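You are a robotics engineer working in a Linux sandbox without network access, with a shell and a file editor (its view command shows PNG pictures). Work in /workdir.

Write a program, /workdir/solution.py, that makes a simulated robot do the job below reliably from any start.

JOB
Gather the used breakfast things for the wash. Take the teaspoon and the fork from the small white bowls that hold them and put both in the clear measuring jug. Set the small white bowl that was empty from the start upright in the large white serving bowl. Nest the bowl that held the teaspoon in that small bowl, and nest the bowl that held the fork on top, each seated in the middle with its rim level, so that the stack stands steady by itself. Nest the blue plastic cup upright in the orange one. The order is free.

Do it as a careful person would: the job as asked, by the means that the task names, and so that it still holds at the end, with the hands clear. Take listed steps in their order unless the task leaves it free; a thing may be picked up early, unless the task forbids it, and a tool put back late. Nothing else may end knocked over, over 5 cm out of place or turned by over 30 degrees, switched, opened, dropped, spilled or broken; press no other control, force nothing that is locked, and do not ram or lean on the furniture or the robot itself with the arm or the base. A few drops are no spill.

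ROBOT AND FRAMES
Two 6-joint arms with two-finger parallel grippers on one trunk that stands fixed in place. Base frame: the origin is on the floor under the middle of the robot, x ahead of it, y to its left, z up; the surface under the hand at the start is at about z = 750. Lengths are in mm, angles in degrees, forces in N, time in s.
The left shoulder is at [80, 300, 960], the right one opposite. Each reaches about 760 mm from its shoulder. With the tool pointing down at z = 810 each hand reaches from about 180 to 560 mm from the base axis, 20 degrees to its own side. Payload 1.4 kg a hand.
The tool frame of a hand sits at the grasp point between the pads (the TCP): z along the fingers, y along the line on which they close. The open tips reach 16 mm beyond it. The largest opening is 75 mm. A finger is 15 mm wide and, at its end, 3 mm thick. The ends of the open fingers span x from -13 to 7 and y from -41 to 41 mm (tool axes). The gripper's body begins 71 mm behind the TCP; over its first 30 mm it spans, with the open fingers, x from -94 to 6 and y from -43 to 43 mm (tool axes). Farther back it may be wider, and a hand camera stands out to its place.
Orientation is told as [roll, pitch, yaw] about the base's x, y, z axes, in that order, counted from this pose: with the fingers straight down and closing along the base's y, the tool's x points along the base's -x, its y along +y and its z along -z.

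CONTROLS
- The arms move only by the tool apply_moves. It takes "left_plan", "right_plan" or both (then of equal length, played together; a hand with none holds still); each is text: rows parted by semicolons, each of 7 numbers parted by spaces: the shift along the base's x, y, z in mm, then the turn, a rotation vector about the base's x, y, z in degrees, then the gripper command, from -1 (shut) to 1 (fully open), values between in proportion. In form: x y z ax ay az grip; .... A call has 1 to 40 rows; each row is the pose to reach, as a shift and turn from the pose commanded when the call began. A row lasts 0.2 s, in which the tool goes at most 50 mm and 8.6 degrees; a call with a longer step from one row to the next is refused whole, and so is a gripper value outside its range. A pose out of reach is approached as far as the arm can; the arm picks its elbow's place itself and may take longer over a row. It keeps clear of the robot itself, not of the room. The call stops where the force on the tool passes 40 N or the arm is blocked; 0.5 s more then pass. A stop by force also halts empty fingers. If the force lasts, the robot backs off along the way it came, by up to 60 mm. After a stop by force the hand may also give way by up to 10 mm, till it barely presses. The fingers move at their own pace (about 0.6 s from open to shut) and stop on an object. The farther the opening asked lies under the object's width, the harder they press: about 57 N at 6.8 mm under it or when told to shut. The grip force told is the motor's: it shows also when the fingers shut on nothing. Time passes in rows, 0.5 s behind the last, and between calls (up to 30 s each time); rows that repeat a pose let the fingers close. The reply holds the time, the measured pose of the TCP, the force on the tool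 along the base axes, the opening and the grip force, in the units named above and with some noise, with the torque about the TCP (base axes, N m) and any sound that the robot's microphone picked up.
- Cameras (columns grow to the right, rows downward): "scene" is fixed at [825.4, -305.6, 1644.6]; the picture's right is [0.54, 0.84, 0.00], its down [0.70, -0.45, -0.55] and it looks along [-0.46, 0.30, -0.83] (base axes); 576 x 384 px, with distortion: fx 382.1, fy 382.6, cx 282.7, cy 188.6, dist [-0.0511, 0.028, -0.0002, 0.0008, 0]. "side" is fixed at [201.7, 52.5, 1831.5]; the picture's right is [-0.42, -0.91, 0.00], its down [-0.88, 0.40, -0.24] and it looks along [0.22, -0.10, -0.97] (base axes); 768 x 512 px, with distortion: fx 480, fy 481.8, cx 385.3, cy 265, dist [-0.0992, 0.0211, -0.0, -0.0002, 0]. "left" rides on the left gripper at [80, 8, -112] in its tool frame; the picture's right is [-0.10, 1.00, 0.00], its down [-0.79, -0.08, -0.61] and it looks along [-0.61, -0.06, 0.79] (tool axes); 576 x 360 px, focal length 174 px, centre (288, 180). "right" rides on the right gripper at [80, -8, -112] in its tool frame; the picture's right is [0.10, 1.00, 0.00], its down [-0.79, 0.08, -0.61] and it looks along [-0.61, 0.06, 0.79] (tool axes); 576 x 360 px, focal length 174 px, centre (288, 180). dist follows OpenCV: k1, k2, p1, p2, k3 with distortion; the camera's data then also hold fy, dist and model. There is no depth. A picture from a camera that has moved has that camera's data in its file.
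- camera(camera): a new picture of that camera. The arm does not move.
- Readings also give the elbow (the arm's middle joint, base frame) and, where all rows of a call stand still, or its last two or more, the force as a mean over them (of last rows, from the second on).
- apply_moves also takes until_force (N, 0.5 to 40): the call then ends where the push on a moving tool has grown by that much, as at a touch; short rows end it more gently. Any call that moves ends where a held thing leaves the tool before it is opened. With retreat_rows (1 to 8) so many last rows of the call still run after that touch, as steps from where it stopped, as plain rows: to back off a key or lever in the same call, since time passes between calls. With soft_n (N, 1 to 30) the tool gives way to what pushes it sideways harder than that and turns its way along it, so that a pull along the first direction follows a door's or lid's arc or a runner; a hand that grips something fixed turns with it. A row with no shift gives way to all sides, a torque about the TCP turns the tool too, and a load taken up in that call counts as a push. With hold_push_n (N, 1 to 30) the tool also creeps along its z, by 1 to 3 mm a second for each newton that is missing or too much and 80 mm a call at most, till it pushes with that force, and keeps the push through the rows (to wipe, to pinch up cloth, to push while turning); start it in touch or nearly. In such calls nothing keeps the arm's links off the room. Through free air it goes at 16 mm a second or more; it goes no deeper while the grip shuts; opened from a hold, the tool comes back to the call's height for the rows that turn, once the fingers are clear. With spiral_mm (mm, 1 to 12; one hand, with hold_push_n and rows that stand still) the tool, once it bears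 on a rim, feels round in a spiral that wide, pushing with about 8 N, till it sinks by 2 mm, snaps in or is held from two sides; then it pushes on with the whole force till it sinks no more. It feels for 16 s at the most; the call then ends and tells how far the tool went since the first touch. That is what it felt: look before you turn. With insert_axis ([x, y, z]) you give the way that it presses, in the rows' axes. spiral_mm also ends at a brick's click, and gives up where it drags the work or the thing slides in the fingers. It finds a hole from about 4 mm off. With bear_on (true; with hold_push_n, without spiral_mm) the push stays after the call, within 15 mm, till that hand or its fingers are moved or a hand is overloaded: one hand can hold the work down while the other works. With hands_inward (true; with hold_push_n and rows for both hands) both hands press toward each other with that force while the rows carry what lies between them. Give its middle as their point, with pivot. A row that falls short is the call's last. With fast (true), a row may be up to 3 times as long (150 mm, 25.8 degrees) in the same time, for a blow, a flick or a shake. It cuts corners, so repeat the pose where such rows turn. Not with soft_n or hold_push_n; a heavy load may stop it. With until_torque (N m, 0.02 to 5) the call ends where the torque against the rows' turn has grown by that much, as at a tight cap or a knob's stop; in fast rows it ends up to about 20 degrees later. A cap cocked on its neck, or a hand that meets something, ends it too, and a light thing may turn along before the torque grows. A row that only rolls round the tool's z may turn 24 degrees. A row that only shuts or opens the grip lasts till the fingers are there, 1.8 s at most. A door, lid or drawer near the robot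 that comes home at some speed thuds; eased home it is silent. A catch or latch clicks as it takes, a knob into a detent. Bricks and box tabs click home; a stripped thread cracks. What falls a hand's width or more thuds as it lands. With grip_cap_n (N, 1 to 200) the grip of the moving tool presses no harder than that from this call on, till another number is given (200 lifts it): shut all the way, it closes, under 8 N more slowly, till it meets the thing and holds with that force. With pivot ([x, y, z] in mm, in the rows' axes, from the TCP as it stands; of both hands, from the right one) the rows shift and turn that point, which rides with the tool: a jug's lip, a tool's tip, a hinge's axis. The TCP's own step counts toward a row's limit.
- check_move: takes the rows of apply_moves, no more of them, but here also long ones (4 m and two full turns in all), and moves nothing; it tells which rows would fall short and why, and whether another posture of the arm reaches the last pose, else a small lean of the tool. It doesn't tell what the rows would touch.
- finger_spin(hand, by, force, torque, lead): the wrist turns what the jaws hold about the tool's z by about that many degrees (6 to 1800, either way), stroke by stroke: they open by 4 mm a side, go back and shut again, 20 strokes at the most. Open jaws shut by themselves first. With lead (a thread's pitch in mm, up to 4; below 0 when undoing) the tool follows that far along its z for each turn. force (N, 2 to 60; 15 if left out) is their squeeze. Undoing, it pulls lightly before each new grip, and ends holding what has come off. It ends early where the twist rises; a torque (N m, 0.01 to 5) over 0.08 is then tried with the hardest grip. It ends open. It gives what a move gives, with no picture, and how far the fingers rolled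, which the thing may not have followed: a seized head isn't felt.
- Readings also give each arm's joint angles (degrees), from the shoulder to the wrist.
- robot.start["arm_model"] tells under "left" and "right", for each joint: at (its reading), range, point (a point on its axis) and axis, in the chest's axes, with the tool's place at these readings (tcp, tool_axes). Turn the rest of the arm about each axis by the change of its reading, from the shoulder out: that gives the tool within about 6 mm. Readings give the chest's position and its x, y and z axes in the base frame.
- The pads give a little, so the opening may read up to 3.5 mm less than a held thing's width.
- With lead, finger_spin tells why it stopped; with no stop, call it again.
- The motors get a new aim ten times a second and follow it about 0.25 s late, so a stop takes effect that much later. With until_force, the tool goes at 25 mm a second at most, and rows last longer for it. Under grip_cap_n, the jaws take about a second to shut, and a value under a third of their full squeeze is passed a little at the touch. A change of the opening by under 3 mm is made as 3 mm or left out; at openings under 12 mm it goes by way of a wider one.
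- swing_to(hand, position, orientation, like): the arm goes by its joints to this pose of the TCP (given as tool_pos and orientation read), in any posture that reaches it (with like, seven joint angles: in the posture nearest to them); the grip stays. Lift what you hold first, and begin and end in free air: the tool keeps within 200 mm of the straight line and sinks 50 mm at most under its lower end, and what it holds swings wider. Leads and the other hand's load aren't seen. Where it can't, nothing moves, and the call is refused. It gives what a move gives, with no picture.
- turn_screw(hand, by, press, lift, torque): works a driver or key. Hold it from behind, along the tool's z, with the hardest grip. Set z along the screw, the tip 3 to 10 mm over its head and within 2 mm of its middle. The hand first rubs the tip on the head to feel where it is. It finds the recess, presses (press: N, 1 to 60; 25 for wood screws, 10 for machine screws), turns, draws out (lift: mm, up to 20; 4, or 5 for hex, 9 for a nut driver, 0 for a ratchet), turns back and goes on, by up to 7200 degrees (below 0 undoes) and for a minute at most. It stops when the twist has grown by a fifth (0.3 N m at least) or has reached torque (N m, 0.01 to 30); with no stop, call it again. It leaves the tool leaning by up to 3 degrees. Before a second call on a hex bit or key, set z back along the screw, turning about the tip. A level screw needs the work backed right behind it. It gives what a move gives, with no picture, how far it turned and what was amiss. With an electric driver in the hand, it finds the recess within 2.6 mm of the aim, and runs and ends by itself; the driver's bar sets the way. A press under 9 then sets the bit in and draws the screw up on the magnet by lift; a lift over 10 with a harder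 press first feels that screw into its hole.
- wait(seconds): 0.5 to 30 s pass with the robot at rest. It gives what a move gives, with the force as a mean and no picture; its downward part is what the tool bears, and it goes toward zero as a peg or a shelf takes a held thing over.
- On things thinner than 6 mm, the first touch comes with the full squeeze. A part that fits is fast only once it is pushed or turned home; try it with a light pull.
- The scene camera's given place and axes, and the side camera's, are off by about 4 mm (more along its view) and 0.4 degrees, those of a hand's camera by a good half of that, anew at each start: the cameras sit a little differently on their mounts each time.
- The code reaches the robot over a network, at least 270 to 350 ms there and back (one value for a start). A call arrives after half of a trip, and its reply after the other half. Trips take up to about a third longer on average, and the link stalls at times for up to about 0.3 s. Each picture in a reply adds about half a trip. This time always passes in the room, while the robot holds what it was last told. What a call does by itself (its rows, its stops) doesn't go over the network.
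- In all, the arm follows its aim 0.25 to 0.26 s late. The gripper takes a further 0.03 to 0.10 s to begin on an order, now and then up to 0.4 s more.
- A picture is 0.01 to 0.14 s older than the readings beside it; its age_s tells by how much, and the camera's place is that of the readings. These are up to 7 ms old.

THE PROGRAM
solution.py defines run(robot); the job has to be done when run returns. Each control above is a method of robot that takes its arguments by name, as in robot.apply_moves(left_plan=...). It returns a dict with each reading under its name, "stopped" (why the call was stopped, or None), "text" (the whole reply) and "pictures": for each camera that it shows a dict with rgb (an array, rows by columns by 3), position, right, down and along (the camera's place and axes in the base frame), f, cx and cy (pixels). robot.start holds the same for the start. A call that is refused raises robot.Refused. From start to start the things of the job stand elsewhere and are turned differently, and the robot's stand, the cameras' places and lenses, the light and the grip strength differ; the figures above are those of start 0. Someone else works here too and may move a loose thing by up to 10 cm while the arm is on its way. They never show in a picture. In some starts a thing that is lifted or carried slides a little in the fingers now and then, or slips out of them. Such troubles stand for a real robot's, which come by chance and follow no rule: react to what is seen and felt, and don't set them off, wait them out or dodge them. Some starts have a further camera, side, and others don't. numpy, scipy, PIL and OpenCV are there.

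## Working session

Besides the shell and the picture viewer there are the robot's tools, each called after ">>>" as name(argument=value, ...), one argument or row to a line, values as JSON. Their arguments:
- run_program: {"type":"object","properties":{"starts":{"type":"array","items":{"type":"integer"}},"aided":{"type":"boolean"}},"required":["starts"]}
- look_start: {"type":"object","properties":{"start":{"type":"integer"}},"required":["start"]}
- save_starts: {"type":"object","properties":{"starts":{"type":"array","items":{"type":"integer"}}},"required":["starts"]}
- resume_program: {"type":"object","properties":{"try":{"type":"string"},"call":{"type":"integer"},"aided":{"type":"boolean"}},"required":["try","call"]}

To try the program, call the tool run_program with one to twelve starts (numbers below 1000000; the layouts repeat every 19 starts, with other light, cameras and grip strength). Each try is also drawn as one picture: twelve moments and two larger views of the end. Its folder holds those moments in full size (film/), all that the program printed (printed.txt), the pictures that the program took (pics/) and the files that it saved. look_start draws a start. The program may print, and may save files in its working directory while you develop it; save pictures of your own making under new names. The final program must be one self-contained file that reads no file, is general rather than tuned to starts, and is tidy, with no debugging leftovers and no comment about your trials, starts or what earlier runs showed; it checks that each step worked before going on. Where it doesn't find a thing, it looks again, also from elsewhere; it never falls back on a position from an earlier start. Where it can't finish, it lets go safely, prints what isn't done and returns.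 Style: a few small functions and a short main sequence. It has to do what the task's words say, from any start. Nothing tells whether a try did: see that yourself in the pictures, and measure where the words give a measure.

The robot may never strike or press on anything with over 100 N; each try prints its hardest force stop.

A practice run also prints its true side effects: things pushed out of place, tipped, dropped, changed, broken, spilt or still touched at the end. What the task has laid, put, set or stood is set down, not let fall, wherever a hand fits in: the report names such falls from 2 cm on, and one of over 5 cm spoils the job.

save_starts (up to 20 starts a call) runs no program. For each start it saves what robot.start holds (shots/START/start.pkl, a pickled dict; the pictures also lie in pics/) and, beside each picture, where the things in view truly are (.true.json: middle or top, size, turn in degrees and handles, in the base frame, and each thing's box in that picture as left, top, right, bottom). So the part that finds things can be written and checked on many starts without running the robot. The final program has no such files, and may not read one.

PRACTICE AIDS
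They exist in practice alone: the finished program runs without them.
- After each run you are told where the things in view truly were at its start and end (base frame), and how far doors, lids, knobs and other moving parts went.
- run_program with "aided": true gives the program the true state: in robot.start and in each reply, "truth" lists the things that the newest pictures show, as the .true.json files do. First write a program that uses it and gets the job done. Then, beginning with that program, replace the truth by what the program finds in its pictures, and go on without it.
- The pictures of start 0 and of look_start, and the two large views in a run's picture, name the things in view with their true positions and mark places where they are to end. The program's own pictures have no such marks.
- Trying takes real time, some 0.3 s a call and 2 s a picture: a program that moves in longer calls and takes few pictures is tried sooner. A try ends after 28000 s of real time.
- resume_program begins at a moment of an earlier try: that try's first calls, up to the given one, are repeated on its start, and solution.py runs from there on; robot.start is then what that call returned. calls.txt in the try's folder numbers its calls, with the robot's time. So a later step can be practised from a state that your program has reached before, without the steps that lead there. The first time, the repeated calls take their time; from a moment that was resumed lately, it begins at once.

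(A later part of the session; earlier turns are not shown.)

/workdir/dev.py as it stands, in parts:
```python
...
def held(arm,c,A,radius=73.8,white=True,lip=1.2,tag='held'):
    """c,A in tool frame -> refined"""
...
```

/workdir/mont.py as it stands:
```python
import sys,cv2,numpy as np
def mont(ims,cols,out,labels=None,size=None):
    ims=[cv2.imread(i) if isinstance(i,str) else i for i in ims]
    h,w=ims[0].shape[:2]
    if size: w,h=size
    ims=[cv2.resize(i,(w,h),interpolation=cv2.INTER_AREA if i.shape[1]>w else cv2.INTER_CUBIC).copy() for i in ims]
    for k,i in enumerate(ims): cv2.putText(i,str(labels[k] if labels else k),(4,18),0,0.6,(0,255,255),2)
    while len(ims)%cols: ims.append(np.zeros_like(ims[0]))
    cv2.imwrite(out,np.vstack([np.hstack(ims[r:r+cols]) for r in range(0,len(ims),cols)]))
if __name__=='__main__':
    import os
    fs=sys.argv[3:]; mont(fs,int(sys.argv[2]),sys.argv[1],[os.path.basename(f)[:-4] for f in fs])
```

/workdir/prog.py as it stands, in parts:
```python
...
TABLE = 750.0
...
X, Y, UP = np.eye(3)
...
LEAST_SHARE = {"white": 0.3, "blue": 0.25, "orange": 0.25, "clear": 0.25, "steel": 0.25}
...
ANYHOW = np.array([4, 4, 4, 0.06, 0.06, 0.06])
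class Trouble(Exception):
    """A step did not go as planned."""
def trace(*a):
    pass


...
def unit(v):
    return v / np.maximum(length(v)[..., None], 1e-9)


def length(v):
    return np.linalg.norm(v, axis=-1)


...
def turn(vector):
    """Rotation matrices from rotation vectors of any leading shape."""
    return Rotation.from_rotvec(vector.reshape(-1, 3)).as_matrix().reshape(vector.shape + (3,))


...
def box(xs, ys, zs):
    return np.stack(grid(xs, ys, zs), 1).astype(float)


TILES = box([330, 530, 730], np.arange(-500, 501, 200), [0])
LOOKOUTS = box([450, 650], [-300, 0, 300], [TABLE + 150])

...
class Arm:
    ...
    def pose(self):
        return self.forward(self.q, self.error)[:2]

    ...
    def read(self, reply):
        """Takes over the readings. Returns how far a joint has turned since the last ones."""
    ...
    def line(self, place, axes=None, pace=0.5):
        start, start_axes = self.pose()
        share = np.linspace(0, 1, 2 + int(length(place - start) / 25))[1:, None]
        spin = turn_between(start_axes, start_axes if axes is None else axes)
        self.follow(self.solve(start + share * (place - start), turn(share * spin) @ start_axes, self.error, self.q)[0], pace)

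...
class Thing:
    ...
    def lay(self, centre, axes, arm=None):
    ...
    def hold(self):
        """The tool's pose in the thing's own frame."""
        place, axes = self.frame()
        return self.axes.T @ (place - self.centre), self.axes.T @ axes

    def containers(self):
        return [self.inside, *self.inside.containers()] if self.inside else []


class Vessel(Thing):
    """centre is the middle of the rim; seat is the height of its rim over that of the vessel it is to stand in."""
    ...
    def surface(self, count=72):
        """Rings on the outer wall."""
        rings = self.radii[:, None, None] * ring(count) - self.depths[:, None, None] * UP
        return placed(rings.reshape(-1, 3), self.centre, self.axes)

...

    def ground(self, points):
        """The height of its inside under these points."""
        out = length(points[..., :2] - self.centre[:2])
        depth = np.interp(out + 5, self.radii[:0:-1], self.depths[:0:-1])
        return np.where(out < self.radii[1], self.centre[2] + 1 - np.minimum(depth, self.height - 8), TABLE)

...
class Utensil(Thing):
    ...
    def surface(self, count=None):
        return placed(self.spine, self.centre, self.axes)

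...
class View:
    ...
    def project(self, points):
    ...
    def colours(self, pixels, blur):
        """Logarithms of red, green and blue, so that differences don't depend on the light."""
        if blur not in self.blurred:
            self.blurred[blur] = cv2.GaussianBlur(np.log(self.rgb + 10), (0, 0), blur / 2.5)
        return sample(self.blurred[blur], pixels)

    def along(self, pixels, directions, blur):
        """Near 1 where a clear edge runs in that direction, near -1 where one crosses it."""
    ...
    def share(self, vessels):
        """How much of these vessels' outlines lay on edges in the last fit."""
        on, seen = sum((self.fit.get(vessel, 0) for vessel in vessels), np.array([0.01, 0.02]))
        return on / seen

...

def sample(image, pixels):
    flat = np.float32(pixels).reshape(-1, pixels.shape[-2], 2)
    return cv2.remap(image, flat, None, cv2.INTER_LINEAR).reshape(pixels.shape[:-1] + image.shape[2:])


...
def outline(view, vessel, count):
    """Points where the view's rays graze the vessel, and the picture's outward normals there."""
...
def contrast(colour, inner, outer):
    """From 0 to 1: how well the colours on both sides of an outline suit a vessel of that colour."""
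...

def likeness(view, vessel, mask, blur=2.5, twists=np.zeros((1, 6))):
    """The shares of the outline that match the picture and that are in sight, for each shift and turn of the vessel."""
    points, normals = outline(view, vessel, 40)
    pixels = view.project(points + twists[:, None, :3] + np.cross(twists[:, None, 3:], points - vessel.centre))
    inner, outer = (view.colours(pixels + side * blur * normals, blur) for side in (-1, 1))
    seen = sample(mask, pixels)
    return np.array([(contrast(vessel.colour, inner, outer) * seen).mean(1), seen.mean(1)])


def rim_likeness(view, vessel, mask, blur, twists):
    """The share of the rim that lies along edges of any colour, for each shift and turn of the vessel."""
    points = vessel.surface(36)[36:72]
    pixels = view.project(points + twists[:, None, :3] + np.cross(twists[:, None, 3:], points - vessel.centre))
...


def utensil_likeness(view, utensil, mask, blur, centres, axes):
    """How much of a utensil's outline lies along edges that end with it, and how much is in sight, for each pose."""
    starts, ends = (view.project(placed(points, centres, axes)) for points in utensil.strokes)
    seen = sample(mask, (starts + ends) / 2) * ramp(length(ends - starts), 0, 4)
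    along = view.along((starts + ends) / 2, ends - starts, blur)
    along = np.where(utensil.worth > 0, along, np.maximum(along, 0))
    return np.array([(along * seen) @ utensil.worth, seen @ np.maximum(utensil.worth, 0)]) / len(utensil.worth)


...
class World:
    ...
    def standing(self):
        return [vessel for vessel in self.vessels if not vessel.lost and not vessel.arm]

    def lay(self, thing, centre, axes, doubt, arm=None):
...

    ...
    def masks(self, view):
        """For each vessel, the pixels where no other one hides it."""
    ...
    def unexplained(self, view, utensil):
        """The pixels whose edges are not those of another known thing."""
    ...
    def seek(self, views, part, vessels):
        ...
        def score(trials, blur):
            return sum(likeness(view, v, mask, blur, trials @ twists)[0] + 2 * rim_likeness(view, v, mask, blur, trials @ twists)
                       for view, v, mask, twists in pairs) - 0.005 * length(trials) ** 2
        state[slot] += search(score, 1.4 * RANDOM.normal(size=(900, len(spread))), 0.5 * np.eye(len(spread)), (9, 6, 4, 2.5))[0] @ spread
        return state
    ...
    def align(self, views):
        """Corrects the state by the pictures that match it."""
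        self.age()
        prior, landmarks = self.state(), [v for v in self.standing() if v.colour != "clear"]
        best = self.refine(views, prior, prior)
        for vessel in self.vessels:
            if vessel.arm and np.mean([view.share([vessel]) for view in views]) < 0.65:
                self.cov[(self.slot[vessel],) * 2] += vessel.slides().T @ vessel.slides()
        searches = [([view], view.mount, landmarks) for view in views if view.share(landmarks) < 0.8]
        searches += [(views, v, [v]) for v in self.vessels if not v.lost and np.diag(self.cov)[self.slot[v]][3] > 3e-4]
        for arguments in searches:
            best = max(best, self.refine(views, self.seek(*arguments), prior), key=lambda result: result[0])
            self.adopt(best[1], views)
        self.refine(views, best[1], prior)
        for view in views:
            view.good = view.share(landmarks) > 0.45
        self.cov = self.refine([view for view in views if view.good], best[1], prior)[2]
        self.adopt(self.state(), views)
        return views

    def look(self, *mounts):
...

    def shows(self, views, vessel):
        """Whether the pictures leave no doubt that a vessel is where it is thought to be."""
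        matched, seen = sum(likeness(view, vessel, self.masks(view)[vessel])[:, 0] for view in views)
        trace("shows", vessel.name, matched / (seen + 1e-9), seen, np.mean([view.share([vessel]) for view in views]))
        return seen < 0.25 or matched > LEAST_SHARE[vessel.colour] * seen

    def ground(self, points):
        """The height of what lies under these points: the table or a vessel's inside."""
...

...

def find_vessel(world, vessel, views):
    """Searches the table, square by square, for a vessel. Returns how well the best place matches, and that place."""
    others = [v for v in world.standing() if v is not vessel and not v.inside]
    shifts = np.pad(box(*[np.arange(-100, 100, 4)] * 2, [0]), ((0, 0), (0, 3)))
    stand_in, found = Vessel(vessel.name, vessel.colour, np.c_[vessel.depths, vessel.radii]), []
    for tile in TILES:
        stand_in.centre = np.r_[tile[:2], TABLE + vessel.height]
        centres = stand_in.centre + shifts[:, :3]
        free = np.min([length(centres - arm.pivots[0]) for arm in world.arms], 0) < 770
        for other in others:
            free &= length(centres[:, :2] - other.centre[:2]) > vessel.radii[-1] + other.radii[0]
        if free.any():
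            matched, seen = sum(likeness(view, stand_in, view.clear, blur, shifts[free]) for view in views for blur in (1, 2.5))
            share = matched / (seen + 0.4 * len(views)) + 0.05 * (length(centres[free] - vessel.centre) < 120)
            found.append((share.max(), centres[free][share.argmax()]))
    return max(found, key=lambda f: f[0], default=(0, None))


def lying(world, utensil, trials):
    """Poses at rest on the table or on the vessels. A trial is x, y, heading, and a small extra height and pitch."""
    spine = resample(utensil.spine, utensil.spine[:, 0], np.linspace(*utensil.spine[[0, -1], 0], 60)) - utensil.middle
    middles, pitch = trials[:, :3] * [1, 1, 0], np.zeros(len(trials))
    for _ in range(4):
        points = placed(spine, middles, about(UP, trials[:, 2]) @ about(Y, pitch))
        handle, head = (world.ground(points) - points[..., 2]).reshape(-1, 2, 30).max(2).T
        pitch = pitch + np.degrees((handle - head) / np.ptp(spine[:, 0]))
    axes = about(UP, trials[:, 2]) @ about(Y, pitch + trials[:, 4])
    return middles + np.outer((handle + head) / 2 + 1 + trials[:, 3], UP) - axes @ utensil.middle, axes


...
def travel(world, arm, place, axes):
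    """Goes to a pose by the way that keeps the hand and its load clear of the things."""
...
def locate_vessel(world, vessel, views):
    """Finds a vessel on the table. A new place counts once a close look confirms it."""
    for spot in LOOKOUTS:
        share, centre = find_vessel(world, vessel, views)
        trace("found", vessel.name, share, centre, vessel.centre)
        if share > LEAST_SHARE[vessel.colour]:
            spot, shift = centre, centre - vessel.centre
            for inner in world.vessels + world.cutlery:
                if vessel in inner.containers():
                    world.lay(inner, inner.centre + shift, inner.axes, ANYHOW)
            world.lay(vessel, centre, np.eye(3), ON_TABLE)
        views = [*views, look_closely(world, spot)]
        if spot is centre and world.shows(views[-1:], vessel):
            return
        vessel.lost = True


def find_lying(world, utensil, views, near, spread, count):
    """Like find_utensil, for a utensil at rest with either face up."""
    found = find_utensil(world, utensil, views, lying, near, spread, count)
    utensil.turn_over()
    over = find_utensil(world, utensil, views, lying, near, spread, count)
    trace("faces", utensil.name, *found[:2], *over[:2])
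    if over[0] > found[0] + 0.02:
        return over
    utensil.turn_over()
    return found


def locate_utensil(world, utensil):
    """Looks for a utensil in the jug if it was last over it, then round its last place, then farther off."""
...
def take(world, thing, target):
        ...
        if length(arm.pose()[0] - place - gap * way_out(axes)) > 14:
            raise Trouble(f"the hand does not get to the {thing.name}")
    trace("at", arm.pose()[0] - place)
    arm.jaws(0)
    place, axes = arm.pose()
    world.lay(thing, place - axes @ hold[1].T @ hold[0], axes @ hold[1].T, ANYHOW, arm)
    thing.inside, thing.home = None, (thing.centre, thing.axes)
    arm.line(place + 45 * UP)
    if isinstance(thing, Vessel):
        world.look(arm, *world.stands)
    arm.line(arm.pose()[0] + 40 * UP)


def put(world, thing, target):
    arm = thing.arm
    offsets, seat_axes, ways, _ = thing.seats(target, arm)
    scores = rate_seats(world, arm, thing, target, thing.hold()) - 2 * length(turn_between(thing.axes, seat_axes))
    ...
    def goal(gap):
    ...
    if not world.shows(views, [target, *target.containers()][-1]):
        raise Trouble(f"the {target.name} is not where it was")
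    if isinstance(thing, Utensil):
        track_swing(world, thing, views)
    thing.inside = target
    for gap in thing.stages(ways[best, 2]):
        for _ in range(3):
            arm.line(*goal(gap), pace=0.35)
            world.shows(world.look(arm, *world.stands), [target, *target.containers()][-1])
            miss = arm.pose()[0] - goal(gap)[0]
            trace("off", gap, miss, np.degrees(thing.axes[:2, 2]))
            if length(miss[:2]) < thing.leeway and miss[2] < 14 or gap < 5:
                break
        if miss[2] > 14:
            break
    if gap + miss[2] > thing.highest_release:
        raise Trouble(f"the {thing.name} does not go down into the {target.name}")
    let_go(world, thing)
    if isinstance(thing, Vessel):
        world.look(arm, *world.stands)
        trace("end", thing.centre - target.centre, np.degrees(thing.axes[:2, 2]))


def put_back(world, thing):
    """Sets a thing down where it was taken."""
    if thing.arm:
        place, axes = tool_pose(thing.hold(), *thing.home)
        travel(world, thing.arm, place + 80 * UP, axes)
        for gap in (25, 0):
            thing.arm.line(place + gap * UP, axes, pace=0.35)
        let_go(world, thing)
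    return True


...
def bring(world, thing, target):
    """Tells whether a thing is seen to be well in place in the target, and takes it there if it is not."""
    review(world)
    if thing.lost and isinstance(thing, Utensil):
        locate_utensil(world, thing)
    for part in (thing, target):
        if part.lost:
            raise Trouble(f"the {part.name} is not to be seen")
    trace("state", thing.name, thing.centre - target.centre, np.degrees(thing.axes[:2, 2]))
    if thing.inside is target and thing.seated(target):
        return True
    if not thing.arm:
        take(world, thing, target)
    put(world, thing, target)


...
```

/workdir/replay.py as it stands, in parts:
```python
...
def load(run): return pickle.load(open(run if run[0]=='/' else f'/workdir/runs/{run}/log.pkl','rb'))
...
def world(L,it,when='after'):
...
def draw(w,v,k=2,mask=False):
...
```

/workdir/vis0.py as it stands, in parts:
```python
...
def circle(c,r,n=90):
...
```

```bash
cd /workdir; python3 - <<'E'
s=open('prog.py').read()
old=s[s.index("def likeness(view, vessel"):s.index("def utensil_likeness(")]
new='''def likeness(view, vessel, mask, blur, twists):
    """How much of a vessel's outline and rim matches the picture, and how much is in sight, for each shift and turn."""
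    points, normals = outline(view, vessel, 40)
    points = np.vstack([points, vessel.surface(40)[40:80]])
    pixels = view.project(points + twists[:, None, :3] + np.cross(twists[:, None, 3:], points - vessel.centre))
    border, rim, seen = pixels[:, :40], pixels[:, 40:], sample(mask, pixels)
    inner, outer = (view.colours(border + side * blur * normals, blur) for side in (-1, 1))
    match = np.hstack([contrast(vessel.colour, inner, outer), view.along(rim, np.roll(rim, 1, 1) - np.roll(rim, -1, 1), blur / 2.8)])
    return np.array([(match * seen).mean(1), seen.mean(1)])


'''
s=s.replace(old,new)
s=s.replace('''            return sum(likeness(view, v, mask, blur, trials @ twists)[0] + 2 * rim_likeness(view, v, mask, blur, trials @ twists)
                       for view, v, mask, twists in pairs) - 0.005 * length(trials) ** 2
''','''            return sum(likeness(view, v, mask, blur, trials @ twists)[0] for view, v, mask, twists in pairs) - 0.002 * length(trials) ** 2
''')
old=s[s.index("    def shows(self, views, vessel):"):s.index("    def ground(self, points):\n        \"\"\"The height of what lies")]
new='''    def room_for(self, vessel, centres):
        """Which of these places on the table are within reach and not taken by another vessel."""
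        free = np.min([length(centres - arm.pivots[0]) for arm in self.arms], 0) < 790
        for other in self.standing():
            if other is not vessel and not other.inside:
                free &= length(centres[:, :2] - other.centre[:2]) > vessel.radii[-1] + other.radii[0]
        return free

    def shows(self, views, vessel):
        """Whether the pictures show a vessel on the table where it is thought to be, and nowhere near more clearly."""
        shifts = np.vstack([np.zeros(6), SHIFTS[self.room_for(vessel, vessel.centre + SHIFTS[:, :3])]])
        matched, seen = sum(likeness(view, vessel, self.masks(view)[vessel], 2.5, shifts) for view in views)
        shares = matched / (np.maximum(seen, seen[0]) + 0.01)
        trace("shows", vessel.name, shares[0], seen[0], shares.max() / shares[0])
        return seen[0] < 0.25 or shares[0] > max(LEAST_SHARE[vessel.colour], shares.max() / 1.35)

'''
s=s.replace(old,new)
old=s[s.index("def find_vessel("):s.index("def lying(")]
new='''def find_vessel(world, vessel, views):
    """Searches the table, square by square, for a vessel. Returns how well the best place matches, and that place."""
    stand_in, found = Vessel(vessel.name, vessel.colour, np.c_[vessel.depths, vessel.radii]), []
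    for tile in TILES:
        stand_in.centre = np.r_[tile[:2], TABLE + vessel.height]
        shifts = SHIFTS[world.room_for(vessel, stand_in.centre + SHIFTS[:, :3])]
        if len(shifts):
            matched, seen = sum(likeness(view, stand_in, view.clear, blur, shifts) for view in views for blur in (1.5, 2.5))
            centres = stand_in.centre + shifts[:, :3]
            shares = matched / (seen + 0.4 * len(views)) + 0.05 * (length(centres - vessel.centre) < 120)
            found.append((shares.max(), centres[shares.argmax()]))
    return max(found, key=lambda f: f[0], default=(0, None))


'''
s=s.replace(old,new)
s=s.replace("LOOKOUTS = box(","SHIFTS = np.pad(box(*[np.arange(-104, 105, 4)] * 2, [0]), ((0, 0), (0, 3)))\nLOOKOUTS = box(")
open('prog.py','w').write(s)
E
cat > an39.py <<'E'
# every use of shows() on logged looks
import sys,time,replay as R,prog as P,numpy as np,collections,pickle
got=[]; P.trace=lambda *a: got.append(a); res=collections.defaultdict(list); t=time.time()
for run in sys.argv[2:]:
    L=R.load(run)
    for n,it in enumerate(L['items']):
        w,views=R.world(L,it); nv=len(views); held=[a for a in w.arms if a.load]; parked=all(P.length(a.pose()[0]-[280,350*np.sign(a.pivots[0,1]),1060])<60 for a in w.arms)
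        base=[v for v in w.standing() if not v.inside]
        if parked and nv>2: vs,kind=(base if n%3==0 else []),'review'
        elif held: vs,kind=[v for v in base if v not in w.bowls and P.length((v.centre-held[0].load.centre)[:2])<70],'put' if views[0].mount in w.stands else 'stage'
        elif nv==1:
            p,ax=views[0].mount.pose()
            if views[0].mount.opening<40 and p[2]<930 and ax[2,2]<0: vs,kind=[v for v in base if P.length((v.centre-p)[:2])<v.radii[0]+35][:1],'take'
            else:
                c=views[0].place+views[0].axes[:,2]*0; d=ax@P.unit(np.array([-.21,0,.98])); c=c+d*(810-c[2])/d[2]; vs,kind=[v for v in base if P.length((v.centre-c)[:2])<40],'close'
        else: vs=[]
        for v in vs:
            w.shows(views,v); res[kind,'bowl' if v in w.bowls else v.name.split()[0]].append((*got[-1][2:],run[9:],it['call']))
pickle.dump(dict(res),open(sys.argv[1],'wb')); print(time.time()-t)
E
cat > an39b.py <<'E'
import pickle,numpy as np
A=pickle.load(open('/workdir/a.pkl','rb'));B=pickle.load(open('/workdir/b.pkl','rb'))
for k in sorted({*A,*B}):
    v=[r for r in A.get(k,[])+B.get(k,[]) if r[1]>.25]
    print(*k,len(v),'low',' '.join(f"{r[0]:.2f}({r[3]}:{r[4]})" for r in sorted(v)[:5]),'| ratio',' '.join(f"{r[2]:.2f}({r[3]}:{r[4]})" for r in sorted(v,key=lambda r:-r[2])[:5]))
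E
(OMP_NUM_THREADS=1 python3 an39.py a.pkl 025_start18 025_start20 025_start23 023_start16 023_start11 023_start13 022_start10 > a.txt 2>&1 & OMP_NUM_THREADS=1 python3 an39.py b.pkl 025_start24 025_start31 025_start33 022_start8 023_start15 022_start7 022_start9 > b.txt 2>&1; wait); cat a.txt b.txt; python3 an39b.py
```

```text
120.99866318702698
134.9202058315277
close blue 14 low 0.57(15:13) 0.74(31:11) 0.75(10:11) 0.76(33:13) 0.77(8:11) | ratio 1.03(16:11) 1.01(20:12) 1.01(18:13) 1.00(23:11) 1.00(11:11)
close bowl 87 low 0.85(15:42) 0.86(11:36) 0.86(15:39) 0.86(11:39) 0.87(24:38) | ratio 1.00(18:24) 1.00(18:27) 1.00(18:30) 1.00(18:33) 1.00(18:39)
close jug 71 low 0.18(18:186) 0.22(16:101) 0.22(16:19) 0.25(16:171) 0.25(7:19) | ratio 2.12(16:101) 2.09(18:186) 1.95(16:19) 1.64(16:171) 1.44(16:104)
close orange 14 low 0.47(24:16) 0.55(7:14) 0.55(9:16) 0.55(23:14) 0.56(18:16) | ratio 1.00(18:16) 1.00(20:15) 1.00(23:14) 1.00(16:14) 1.00(11:14)
put jug 28 low 0.31(31:66) 0.31(31:134) 0.34(20:139) 0.34(9:149) 0.34(8:136) | ratio 1.12(31:66) 1.07(24:148) 1.07(13:131) 1.07(15:71) 1.06(9:149)
put orange 14 low 0.37(24:428) 0.40(31:398) 0.41(16:397) 0.42(10:377) 0.42(8:385) | ratio 1.03(16:397) 1.00(18:459) 1.00(20:387) 1.00(23:379) 1.00(11:375)
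put serving 42 low 0.72(16:336) 0.73(10:320) 0.76(10:259) 0.76(20:206) 0.77(10:198) | ratio 1.03(20:206) 1.00(18:240) 1.00(18:311) 1.00(18:377) 1.00(20:270)
review blue 68 low 0.60(8:361) 0.62(8:168) 0.62(8:179) 0.63(8:233) 0.63(8:109) | ratio 1.04(13:296) 1.04(13:98) 1.04(13:350) 1.03(13:109) 1.01(20:300)
review bowl 187 low 0.72(10:8) 0.76(23:8) 0.76(20:8) 0.77(16:8) 0.78(11:8) | ratio 1.00(18:10) 1.00(18:10) 1.00(18:10) 1.00(18:109) 1.00(18:109)
review jug 73 low 0.33(23:235) 0.33(31:109) 0.35(31:177) 0.35(31:98) 0.35(9:121) | ratio 1.06(13:296) 1.05(9:397) 1.05(13:109) 1.05(31:109) 1.04(9:121)
review orange 73 low 0.31(7:441) 0.40(8:415) 0.41(16:427) 0.46(31:428) 0.48(23:352) | ratio 1.13(7:441) 1.06(23:352) 1.05(23:235) 1.03(31:428) 1.03(23:98)
review serving 87 low 0.69(10:8) 0.72(10:98) 0.72(10:109) 0.72(31:8) 0.72(31:177) | ratio 1.00(16:373) 1.00(18:10) 1.00(18:109) 1.00(18:121) 1.00(18:351)
stage jug 140 low 0.20(8:156) 0.21(8:86) 0.21(8:82) 0.22(31:82) 0.24(31:86) | ratio 1.50(8:152) 1.50(8:156) 1.37(8:82) 1.36(31:142) 1.29(31:150)
stage orange 58 low 0.40(20:399) 0.40(15:438) 0.41(9:443) 0.41(15:443) 0.42(24:443) | ratio 1.39(31:406) 1.19(20:399) 1.07(31:414) 1.04(18:480) 1.04(15:443)
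stage serving 194 low 0.65(20:214) 0.71(20:226) 0.72(20:210) 0.72(20:218) 0.73(13:218) | ratio 1.01(7:253) 1.01(20:210) 1.00(18:245) 1.00(18:250) 1.00(18:255)
take blue 57 low 0.28(15:409) 0.40(33:430) 0.41(16:385) 0.45(31:386) 0.46(10:365) | ratio 1.42(15:409) 1.24(18:442) 1.15(20:368) 1.14(18:445) 1.12(20:365)
take bowl 302 low 0.01(18:201) 0.02(33:273) 0.03(31:244) 0.39(7:134) 0.51(24:135) | ratio 39.14(18:201) 35.44(33:273) 14.84(31:244) 1.34(7:134) 1.27(24:135)
```

```bash
cd /workdir; cat > an40.py <<'E'
import sys,replay as R,prog as P,numpy as np,cv2
from mont import mont
ims=[];lab=[]
for a in sys.argv[1:]:
    run,c,k=a.split(':'); L=R.load(run); it=min(L['items'],key=lambda i:abs(i['call']-int(c))); w,views=R.world(L,it); v=w.vessels[int(k)]; x=views[0]
    sh=np.vstack([np.zeros(6),P.SHIFTS[w.room_for(v,v.centre+P.SHIFTS[:,:3])]]); m,s=P.likeness(x,v,w.masks(x)[v],2.5,sh); S=m/(np.maximum(s,s[0])+.01); b=sh[S.argmax(),:3]
    im=R.draw(w,x)
    for p in (x.project(v.surface(24)[:24]+b)+.5)*2-.5: cv2.circle(im,tuple(np.int32(p.round())),2,(255,255,0),-1)
    tr=[t for t in it['views'][0]['truth'] if t['name']=='measuring jug']
    ims.append(im); lab.append(f"{a} {b[:2]}"); print(a,S[0],S.max(),b,v.centre,x.share([v]),[t['centre'] for t in tr])
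mont(ims,2,'viz/a.png',lab,(750,469))
E
OMP_NUM_THREADS=1 python3 an40.py 023_start16:19:6 025_start18:186:6 023_start15:409:4 022_start7:134:2
```

```text
023_start16:19:6 0.22042562259747805 0.4292062062236001 [ 80. -32.   0.] [604.6  26.8 895. ] 0.5 [[610.0, 5.0, 822.0]]
025_start18:186:6 0.18389010819400228 0.38456153672530163 [100.  -4.   0.] [612.3  25.6 894.9] 0.5 [[610.0, 5.0, 822.0]]
023_start15:409:4 0.2848724436102716 0.4045933886852004 [12.  8.  0.] [ 654.9 -308.2  849.5] 0.5 [[581.0, 54.0, 822.0]]
022_start7:134:2 0.0 0.32545526678962233 [-12.  68.   0.] [ 401.3 -125.1  817.4] 0.5 [[560.0, 6.0, 822.0]]
```

View /workdir/viz/a.png

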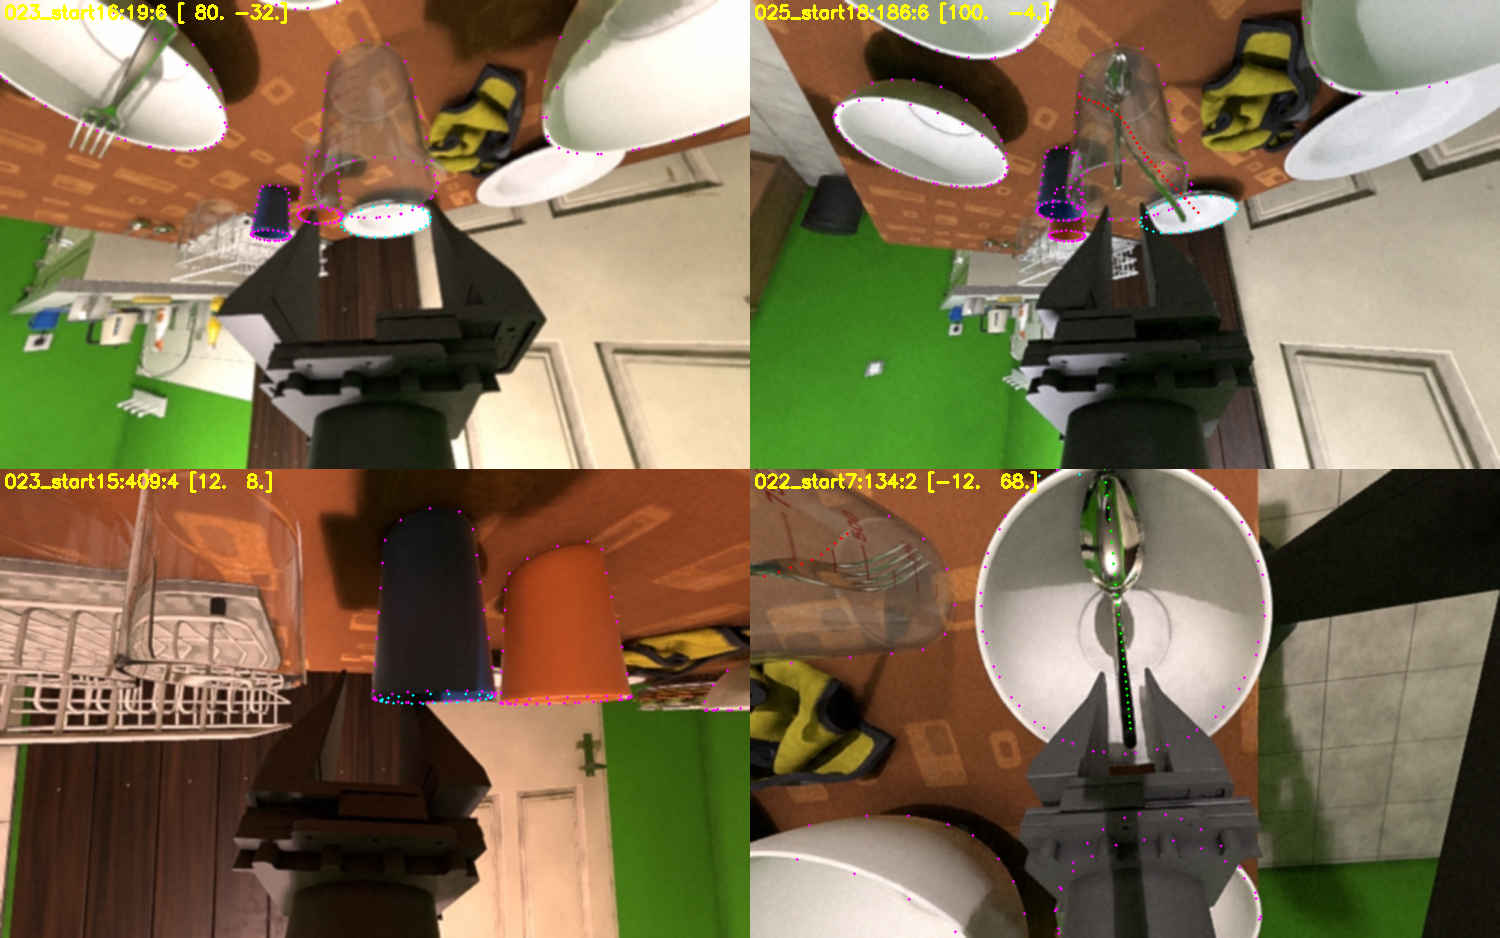

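```bash
cd /workdir; python3 - <<'E'
s=open('prog.py').read()
s=s.replace("shares[0] > max(LEAST_SHARE[vessel.colour], shares.max() / 1.35)","shares[0] > max(0.2, shares.max() / (1.25 + 0.6 / len(views)))")
s=s.replace("if spot is centre and world.shows(views[-1:], vessel):","if spot is centre and world.shows(views, vessel):")
s=s.replace('''def find_lying(''','''def locate_fallen(world, vessel, target):
    """Looks for a vessel that is not on the table in the one that it was carried to."""
    vessel.inside = target
    world.lay(vessel, target.centre + vessel.seat * UP, np.eye(3), 2.5 * ANYHOW)
    views = world.look(*world.stands, *world.arms)
    trace("fallen", traced(views, vessel), vessel.centre - target.centre)
    if traced(views, vessel) < 0.6 or (vessel.centre - target.centre)[2] < vessel.seat - 8:
        vessel.inside, vessel.lost = None, True


def find_lying(''')
s=s.replace('''def sample(image, pixels):''','''def traced(views, vessel):
    """How much of a vessel's outline lay on edges in these views."""
    on, seen = sum((view.fit.get(vessel, 0) for view in views), np.array([0.01, 0.01]))
    return on / seen


def sample(image, pixels):''')
s=s.replace("if vessel.arm and np.mean([view.share([vessel]) for view in views]) < 0.65:","if vessel.arm and traced(views, vessel) < 0.65:")
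s=s.replace('''    if isinstance(thing, Vessel):
        world.look(arm, *world.stands)
    arm.line(arm.pose()[0] + 40 * UP)
''','''    if isinstance(thing, Vessel):
        match = traced(world.look(arm, *world.stands), thing)
        trace("lifted", match, thing.hold()[0] - hold[0], np.degrees(length(thing.axes[:2, 2])))
        if match < 0.4 or (thing.hold()[0] - hold[0])[2] > 8 or length(thing.axes[:2, 2]) > np.radians(13):
            put_back(world, thing)
            raise Trouble(f"the {thing.name} slid in the fingers")
    arm.line(arm.pose()[0] + 40 * UP)
''')
s=s.replace('''            world.shows(world.look(arm, *world.stands), [target, *target.containers()][-1])
            miss = arm.pose()[0] - goal(gap)[0]
            trace("off", gap, miss, np.degrees(thing.axes[:2, 2]))
            if length(miss[:2]) < thing.leeway and miss[2] < 14 or gap < 5:
                break
        if miss[2] > 14:
            break
''','''            match = traced(world.look(arm, *world.stands), thing)
            miss = arm.pose()[0] - goal(gap)[0]
            trace("off", gap, miss, np.degrees(thing.axes[:2, 2]), match)
            if length(miss[:2]) < thing.leeway and miss[2] < 14 and match > 0.4 or gap < 5:
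                break
        if miss[2] > 14 or match < 0.4:
            break
''')
s=s.replace('''        travel(world, thing.arm, place + 80 * UP, axes)
        for gap in (25, 0):''','''        if length(thing.arm.pose()[0] - place) > 60:
            travel(world, thing.arm, place + 80 * UP, axes)
        for gap in (15, 0):''')
s=s.replace('''    if thing.lost and isinstance(thing, Utensil):
        locate_utensil(world, thing)
''','''    if thing.lost and isinstance(thing, Utensil):
        locate_utensil(world, thing)
    elif thing.lost and not target.lost:
        locate_fallen(world, thing, target)
''')
open('prog.py','w').write(s)
E
cat > an41.py <<'E'
# find_vessel: true and best false shares
import sys,time,replay as R,prog as P,numpy as np
for run in sys.argv[1:]:
    L=R.load(run); out=[]; t=time.time()
    it=next(i for i in L['items'] if len(i['views'])>=3 and i['call']>44); w,views=R.world(L,it)
    for v in (w.bowls[0],w.blue,w.orange,w.jug):
        c=v.centre.copy(); v.lay(c+500,np.eye(3)); v.lost=True; s,p=P.find_vessel(w,v,views)
        dummy=P.Vessel('x','white',[(0,15),(1,15)]); dummy.lay(c,np.eye(3)); rf=w.room_for; w.room_for=lambda ves,cs: rf(ves,cs)&(P.length(cs-c)>40); s2,p2=P.find_vessel(w,v,views); w.room_for=rf
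        v.lay(c,np.eye(3)); out.append(f"{v.name[:4]} {s:.2f}({P.length(p-c):.0f}) f{s2:.2f}")
    print(run[4:],len(views),' | '.join(out),f'{time.time()-t:.0f}s',flush=True)
E
(OMP_NUM_THREADS=1 python3 an41.py 025_start18 025_start20 025_start23 023_start16 023_start11 023_start13 022_start10 021_start2 > a.txt 2>&1 & OMP_NUM_THREADS=1 python3 an41.py 025_start24 025_start31 025_start33 022_start8 023_start15 022_start7 022_start9 025_start36 > b.txt 2>&1; wait); cat a.txt b.txt
```

```text
start18 4 smal 0.70(1) f0.17 | blue 0.64(2) f0.13 | oran 0.46(0) f0.13 | jug 0.31(1) f0.19 29s
start20 3 smal 0.66(2) f0.21 | blue 0.52(2) f0.12 | oran 0.45(5) f0.17 | jug 0.26(3) f0.25 17s
start23 3 smal 0.59(2) f0.20 | blue 0.50(1) f0.18 | oran 0.45(3) f0.18 | jug 0.30(4) f0.20 18s
start16 3 smal 0.64(2) f0.20 | blue 0.51(3) f0.15 | oran 0.47(2) f0.23 | jug 0.37(2) f0.24 18s
start11 3 smal 0.62(1) f0.19 | blue 0.47(2) f0.17 | oran 0.50(1) f0.25 | jug 0.30(5) f0.22 16s
start13 3 smal 0.67(3) f0.24 | blue 0.42(1) f0.19 | oran 0.40(2) f0.17 | jug 0.36(2) f0.23 16s
start10 3 smal 0.63(1) f0.20 | blue 0.46(3) f0.16 | oran 0.39(1) f0.20 | jug 0.39(4) f0.23 16s
start2 3 smal 0.58(1) f0.23 | blue 0.53(4) f0.21 | oran 0.39(3) f0.26 | jug 0.35(1) f0.21 16s
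start24 4 smal 0.76(2) f0.19 | blue 0.64(2) f0.17 | oran 0.45(2) f0.12 | jug 0.33(2) f0.18 29s
start31 3 smal 0.63(1) f0.19 | blue 0.40(3) f0.20 | oran 0.43(5) f0.25 | jug 0.25(477) f0.25 17s
start33 4 smal 0.74(2) f0.16 | blue 0.59(1) f0.11 | oran 0.51(2) f0.14 | jug 0.31(3) f0.21 24s
start8 3 smal 0.68(1) f0.25 | blue 0.40(2) f0.15 | oran 0.34(5) f0.21 | jug 0.28(3) f0.23 17s
start15 4 smal 0.74(1) f0.17 | blue 0.61(1) f0.19 | oran 0.53(3) f0.17 | jug 0.37(5) f0.20 21s
start7 3 smal 0.74(2) f0.23 | blue 0.58(2) f0.14 | oran 0.49(1) f0.15 | jug 0.34(3) f0.21 16s
start9 4 smal 0.71(0) f0.18 | blue 0.58(2) f0.14 | oran 0.47(0) f0.11 | jug 0.30(1) f0.18 21s
start36 4 smal 0.72(3) f0.18 | blue 0.56(2) f0.12 | oran 0.52(2) f0.17 | jug 0.31(3) f0.21 21s
```

```bash
cd /workdir; cat > an42.py <<'E'
import sys,time,replay as R,prog as P,numpy as np,pickle,cv2
def lk(view,vessel,mask,blur,tw,rb):
    points,normals=P.outline(view,vessel,40); points=np.vstack([points,vessel.surface(40)[40:80]])
    px=view.project(points+tw[:,None,:3]); b,r,seen=px[:,:40],px[:,40:],P.sample(mask,px); out=[]
    for bl in (1,2.5):
        inner,outer=(view.colours(b+s*bl*normals,bl) for s in(-1,1)); out.append((P.contrast(vessel.colour,inner,outer)*seen[:,:40]).mean(1))
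    out.append((view.along(r,np.roll(r,1,1)-np.roll(r,-1,1),.9)*seen[:,40:]).mean(1))
    out.append((view.along(b,np.roll(b,1,1)-np.roll(b,-1,1),.9)*seen[:,:40]).mean(1))
    return np.array(out+[seen[:,:40].mean(1),seen[:,40:].mean(1)])
res={}
for run in sys.argv[2:]:
    L=R.load(run); it0=next(i for i in L['items'] if len(i['views'])>=3); it=next(i for i in L['items'] if len(i['views'])>=3 and i['call']>44)
    c=R.world(L,it)[0].jug.centre.copy(); w,views=R.world(L,it0); w1,_=R.world(L,it)
    for k in (4,5): w.vessels[k].lay(w1.vessels[k].centre,np.eye(3))
    v=w.jug; v.lost=True; views=[x for x in views if x.mount.name!='side']
    for u in w.cutlery: u.lost=True
    rows={0:[],1:[]}; cs=[]
    for tile in P.TILES:
        v.centre=np.r_[tile[:2],P.TABLE+v.height]; sh=P.SHIFTS[w.room_for(v,v.centre+P.SHIFTS[:,:3])]
        if not len(sh): continue
        cs.append(v.centre+sh[:,:3])
        for m in (0,1): rows[m].append(sum(lk(x,v,w.unexplained(x,None) if m else x.clear,0,sh,0) for x in views))
    res[run]=(P.length(np.vstack(cs)-c),np.hstack(rows[0]).astype('f'),np.hstack(rows[1]).astype('f'))
pickle.dump(res,open(sys.argv[1],'wb'))
E
(OMP_NUM_THREADS=1 python3 an42.py a.pkl 025_start18 025_start20 025_start23 023_start16 023_start11 023_start13 022_start10 021_start2 021_start0 021_start1 022_start3 023_start12 > a.txt 2>&1 & OMP_NUM_THREADS=1 python3 an42.py b.pkl 025_start24 025_start31 025_start33 022_start8 023_start15 022_start7 022_start9 025_start36 021_start5 022_start6 023_start14 023_start17 > b.txt 2>&1; wait); cat a.txt b.txt; cat > an42b.py <<'E'
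import pickle,numpy as np
A={**pickle.load(open('/workdir/a.pkl','rb')),**pickle.load(open('/workdir/b.pkl','rb'))}
for m in (1,2):
  for w in ((1,1,0,0),(0,2,0,0),(2,0,0,0),(1,1,2,0),(1,1,1,0),(0,2,1,0),(1,1,1,1),(1,1,0,2),(1,1,2,2),(0,2,2,2),(0,0,2,2),(0,2,0,2)):
    t=[];f=[]
    for k,r in A.items():
        d,x=r[0],r[m]; S=(np.array(w)@x[:4])/((w[0]+w[1]+w[3])*x[4]+w[2]*x[5]+0.2*3*sum(w)); t.append(S[d<10].max()); f.append(S[d>30].max())
    t,f=np.array(t),np.array(f); print('mask',m-1,w,'true min/med',t.min().round(2),np.median(t).round(2),'false med/max',np.median(f).round(2),f.max().round(2),'ratio low',np.sort(t/f)[:4].round(2))
E
python3 an42b.py
```

```text
mask 0 (1, 1, 0, 0) true min/med 0.34 0.42 false med/max 0.27 0.42 ratio low [0.94 1.17 1.18 1.3 ]
mask 0 (0, 2, 0, 0) true min/med 0.38 0.47 false med/max 0.33 0.46 ratio low [1.   1.11 1.11 1.2 ]
mask 0 (2, 0, 0, 0) true min/med 0.31 0.38 false med/max 0.25 0.38 ratio low [0.88 1.2  1.22 1.32]
mask 0 (1, 1, 2, 0) true min/med 0.22 0.3 false med/max 0.2 0.26 ratio low [1.04 1.09 1.1  1.12]
mask 0 (1, 1, 1, 0) true min/med 0.26 0.34 false med/max 0.22 0.28 ratio low [1.12 1.16 1.17 1.22]
mask 0 (0, 2, 1, 0) true min/med 0.29 0.38 false med/max 0.25 0.31 ratio low [1.09 1.14 1.14 1.16]
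mask 0 (1, 1, 1, 1) true min/med 0.23 0.31 false med/max 0.19 0.25 ratio low [1.15 1.15 1.27 1.3 ]
mask 0 (1, 1, 0, 2) true min/med 0.24 0.32 false med/max 0.19 0.27 ratio low [1.06 1.27 1.36 1.44]
mask 0 (1, 1, 2, 2) true min/med 0.2 0.28 false med/max 0.17 0.21 ratio low [1.04 1.21 1.25 1.25]
mask 0 (0, 2, 2, 2) true min/med 0.22 0.3 false med/max 0.18 0.23 ratio low [1.05 1.21 1.22 1.23]
mask 0 (0, 0, 2, 2) true min/med 0.14 0.21 false med/max 0.17 0.19 ratio low [0.83 1.   1.02 1.05]
mask 0 (0, 2, 0, 2) true min/med 0.25 0.35 false med/max 0.21 0.29 ratio low [1.12 1.28 1.34 1.35]
mask 1 (1, 1, 0, 0) true min/med 0.35 0.43 false med/max 0.28 0.42 ratio low [1.03 1.2  1.27 1.34]
mask 1 (0, 2, 0, 0) true min/med 0.39 0.5 false med/max 0.33 0.46 ratio low [1.1  1.14 1.19 1.25]
mask 1 (2, 0, 0, 0) true min/med 0.31 0.4 false med/max 0.25 0.38 ratio low [0.96 1.21 1.24 1.32]
mask 1 (1, 1, 2, 0) true min/med 0.24 0.31 false med/max 0.2 0.25 ratio low [1.1  1.11 1.11 1.15]
mask 1 (1, 1, 1, 0) true min/med 0.28 0.35 false med/max 0.22 0.28 ratio low [1.15 1.22 1.23 1.23]
mask 1 (0, 2, 1, 0) true min/med 0.3 0.4 false med/max 0.25 0.31 ratio low [1.05 1.16 1.16 1.21]
mask 1 (1, 1, 1, 1) true min/med 0.25 0.31 false med/max 0.19 0.25 ratio low [1.23 1.26 1.28 1.31]
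mask 1 (1, 1, 0, 2) true min/med 0.27 0.32 false med/max 0.19 0.27 ratio low [1.17 1.37 1.42 1.48]
mask 1 (1, 1, 2, 2) true min/med 0.22 0.28 false med/max 0.17 0.21 ratio low [1.14 1.24 1.27 1.3 ]
mask 1 (0, 2, 2, 2) true min/med 0.23 0.3 false med/max 0.18 0.23 ratio low [1.15 1.21 1.22 1.23]
mask 1 (0, 0, 2, 2) true min/med 0.15 0.2 false med/max 0.15 0.22 ratio low [0.84 0.87 1.09 1.16]
mask 1 (0, 2, 0, 2) true min/med 0.29 0.36 false med/max 0.21 0.29 ratio low [1.23 1.35 1.37 1.46]
```

```bash
cd /workdir; sed -i "s/views=\[x for x in views if x.mount.name!='side'\]/views=[x for x in views if x.mount.name!='side']; views+=R.world(L,[i for i in L['items'] if len(i['views'])==1][2])[1] if 'close' in sys.argv[1] else []/" an42.py
sed -i 's/for m in (1,2):/for m in (2,):/; s/for w in ((1,1,0,0).*/for w in ((0,2,0,0),(0,2,0,2),(0,2,1,2),(0,2,2,2),(0,2,1,1),(0,2,1,3),(0,2,2,0)):/' an42b.py; python3 an42b.py
(OMP_NUM_THREADS=1 python3 an42.py aclose.pkl 025_start18 025_start20 025_start23 023_start16 023_start11 023_start13 022_start10 021_start2 021_start0 021_start1 022_start3 023_start12 > a.txt 2>&1 & OMP_NUM_THREADS=1 python3 an42.py bclose.pkl 025_start24 025_start31 025_start33 022_start8 023_start15 022_start7 022_start9 025_start36 021_start5 022_start6 023_start14 023_start17 > b.txt 2>&1; wait); cat a.txt b.txt; sed 's/a.pkl/aclose.pkl/; s/b.pkl/bclose.pkl/' an42b.py | python3 -
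```

```text
mask 1 (0, 2, 0, 0) true min/med 0.39 0.5 false med/max 0.33 0.46 ratio low [1.1  1.14 1.19 1.25]
mask 1 (0, 2, 0, 2) true min/med 0.29 0.36 false med/max 0.21 0.29 ratio low [1.23 1.35 1.37 1.46]
mask 1 (0, 2, 1, 2) true min/med 0.25 0.32 false med/max 0.19 0.25 ratio low [1.24 1.28 1.29 1.3 ]
mask 1 (0, 2, 2, 2) true min/med 0.23 0.3 false med/max 0.18 0.23 ratio low [1.15 1.21 1.22 1.23]
mask 1 (0, 2, 1, 1) true min/med 0.27 0.35 false med/max 0.21 0.27 ratio low [1.18 1.22 1.23 1.23]
mask 1 (0, 2, 1, 3) true min/med 0.24 0.31 false med/max 0.18 0.23 ratio low [1.26 1.29 1.36 1.36]
mask 1 (0, 2, 2, 0) true min/med 0.26 0.35 false med/max 0.22 0.27 ratio low [1.03 1.08 1.09 1.1 ]
mask 1 (0, 2, 0, 0) true min/med 0.39 0.51 false med/max 0.33 0.42 ratio low [1.15 1.23 1.24 1.38]
mask 1 (0, 2, 0, 2) true min/med 0.3 0.38 false med/max 0.21 0.25 ratio low [1.41 1.46 1.48 1.49]
mask 1 (0, 2, 1, 2) true min/med 0.28 0.35 false med/max 0.19 0.23 ratio low [1.4  1.44 1.48 1.57]
mask 1 (0, 2, 2, 2) true min/med 0.27 0.33 false med/max 0.17 0.23 ratio low [1.32 1.38 1.4  1.61]
mask 1 (0, 2, 1, 1) true min/med 0.3 0.38 false med/max 0.21 0.26 ratio low [1.29 1.42 1.44 1.47]
mask 1 (0, 2, 1, 3) true min/med 0.27 0.33 false med/max 0.17 0.22 ratio low [1.46 1.48 1.51 1.56]
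mask 1 (0, 2, 2, 0) true min/med 0.28 0.37 false med/max 0.21 0.28 ratio low [0.99 1.3  1.31 1.42]
```

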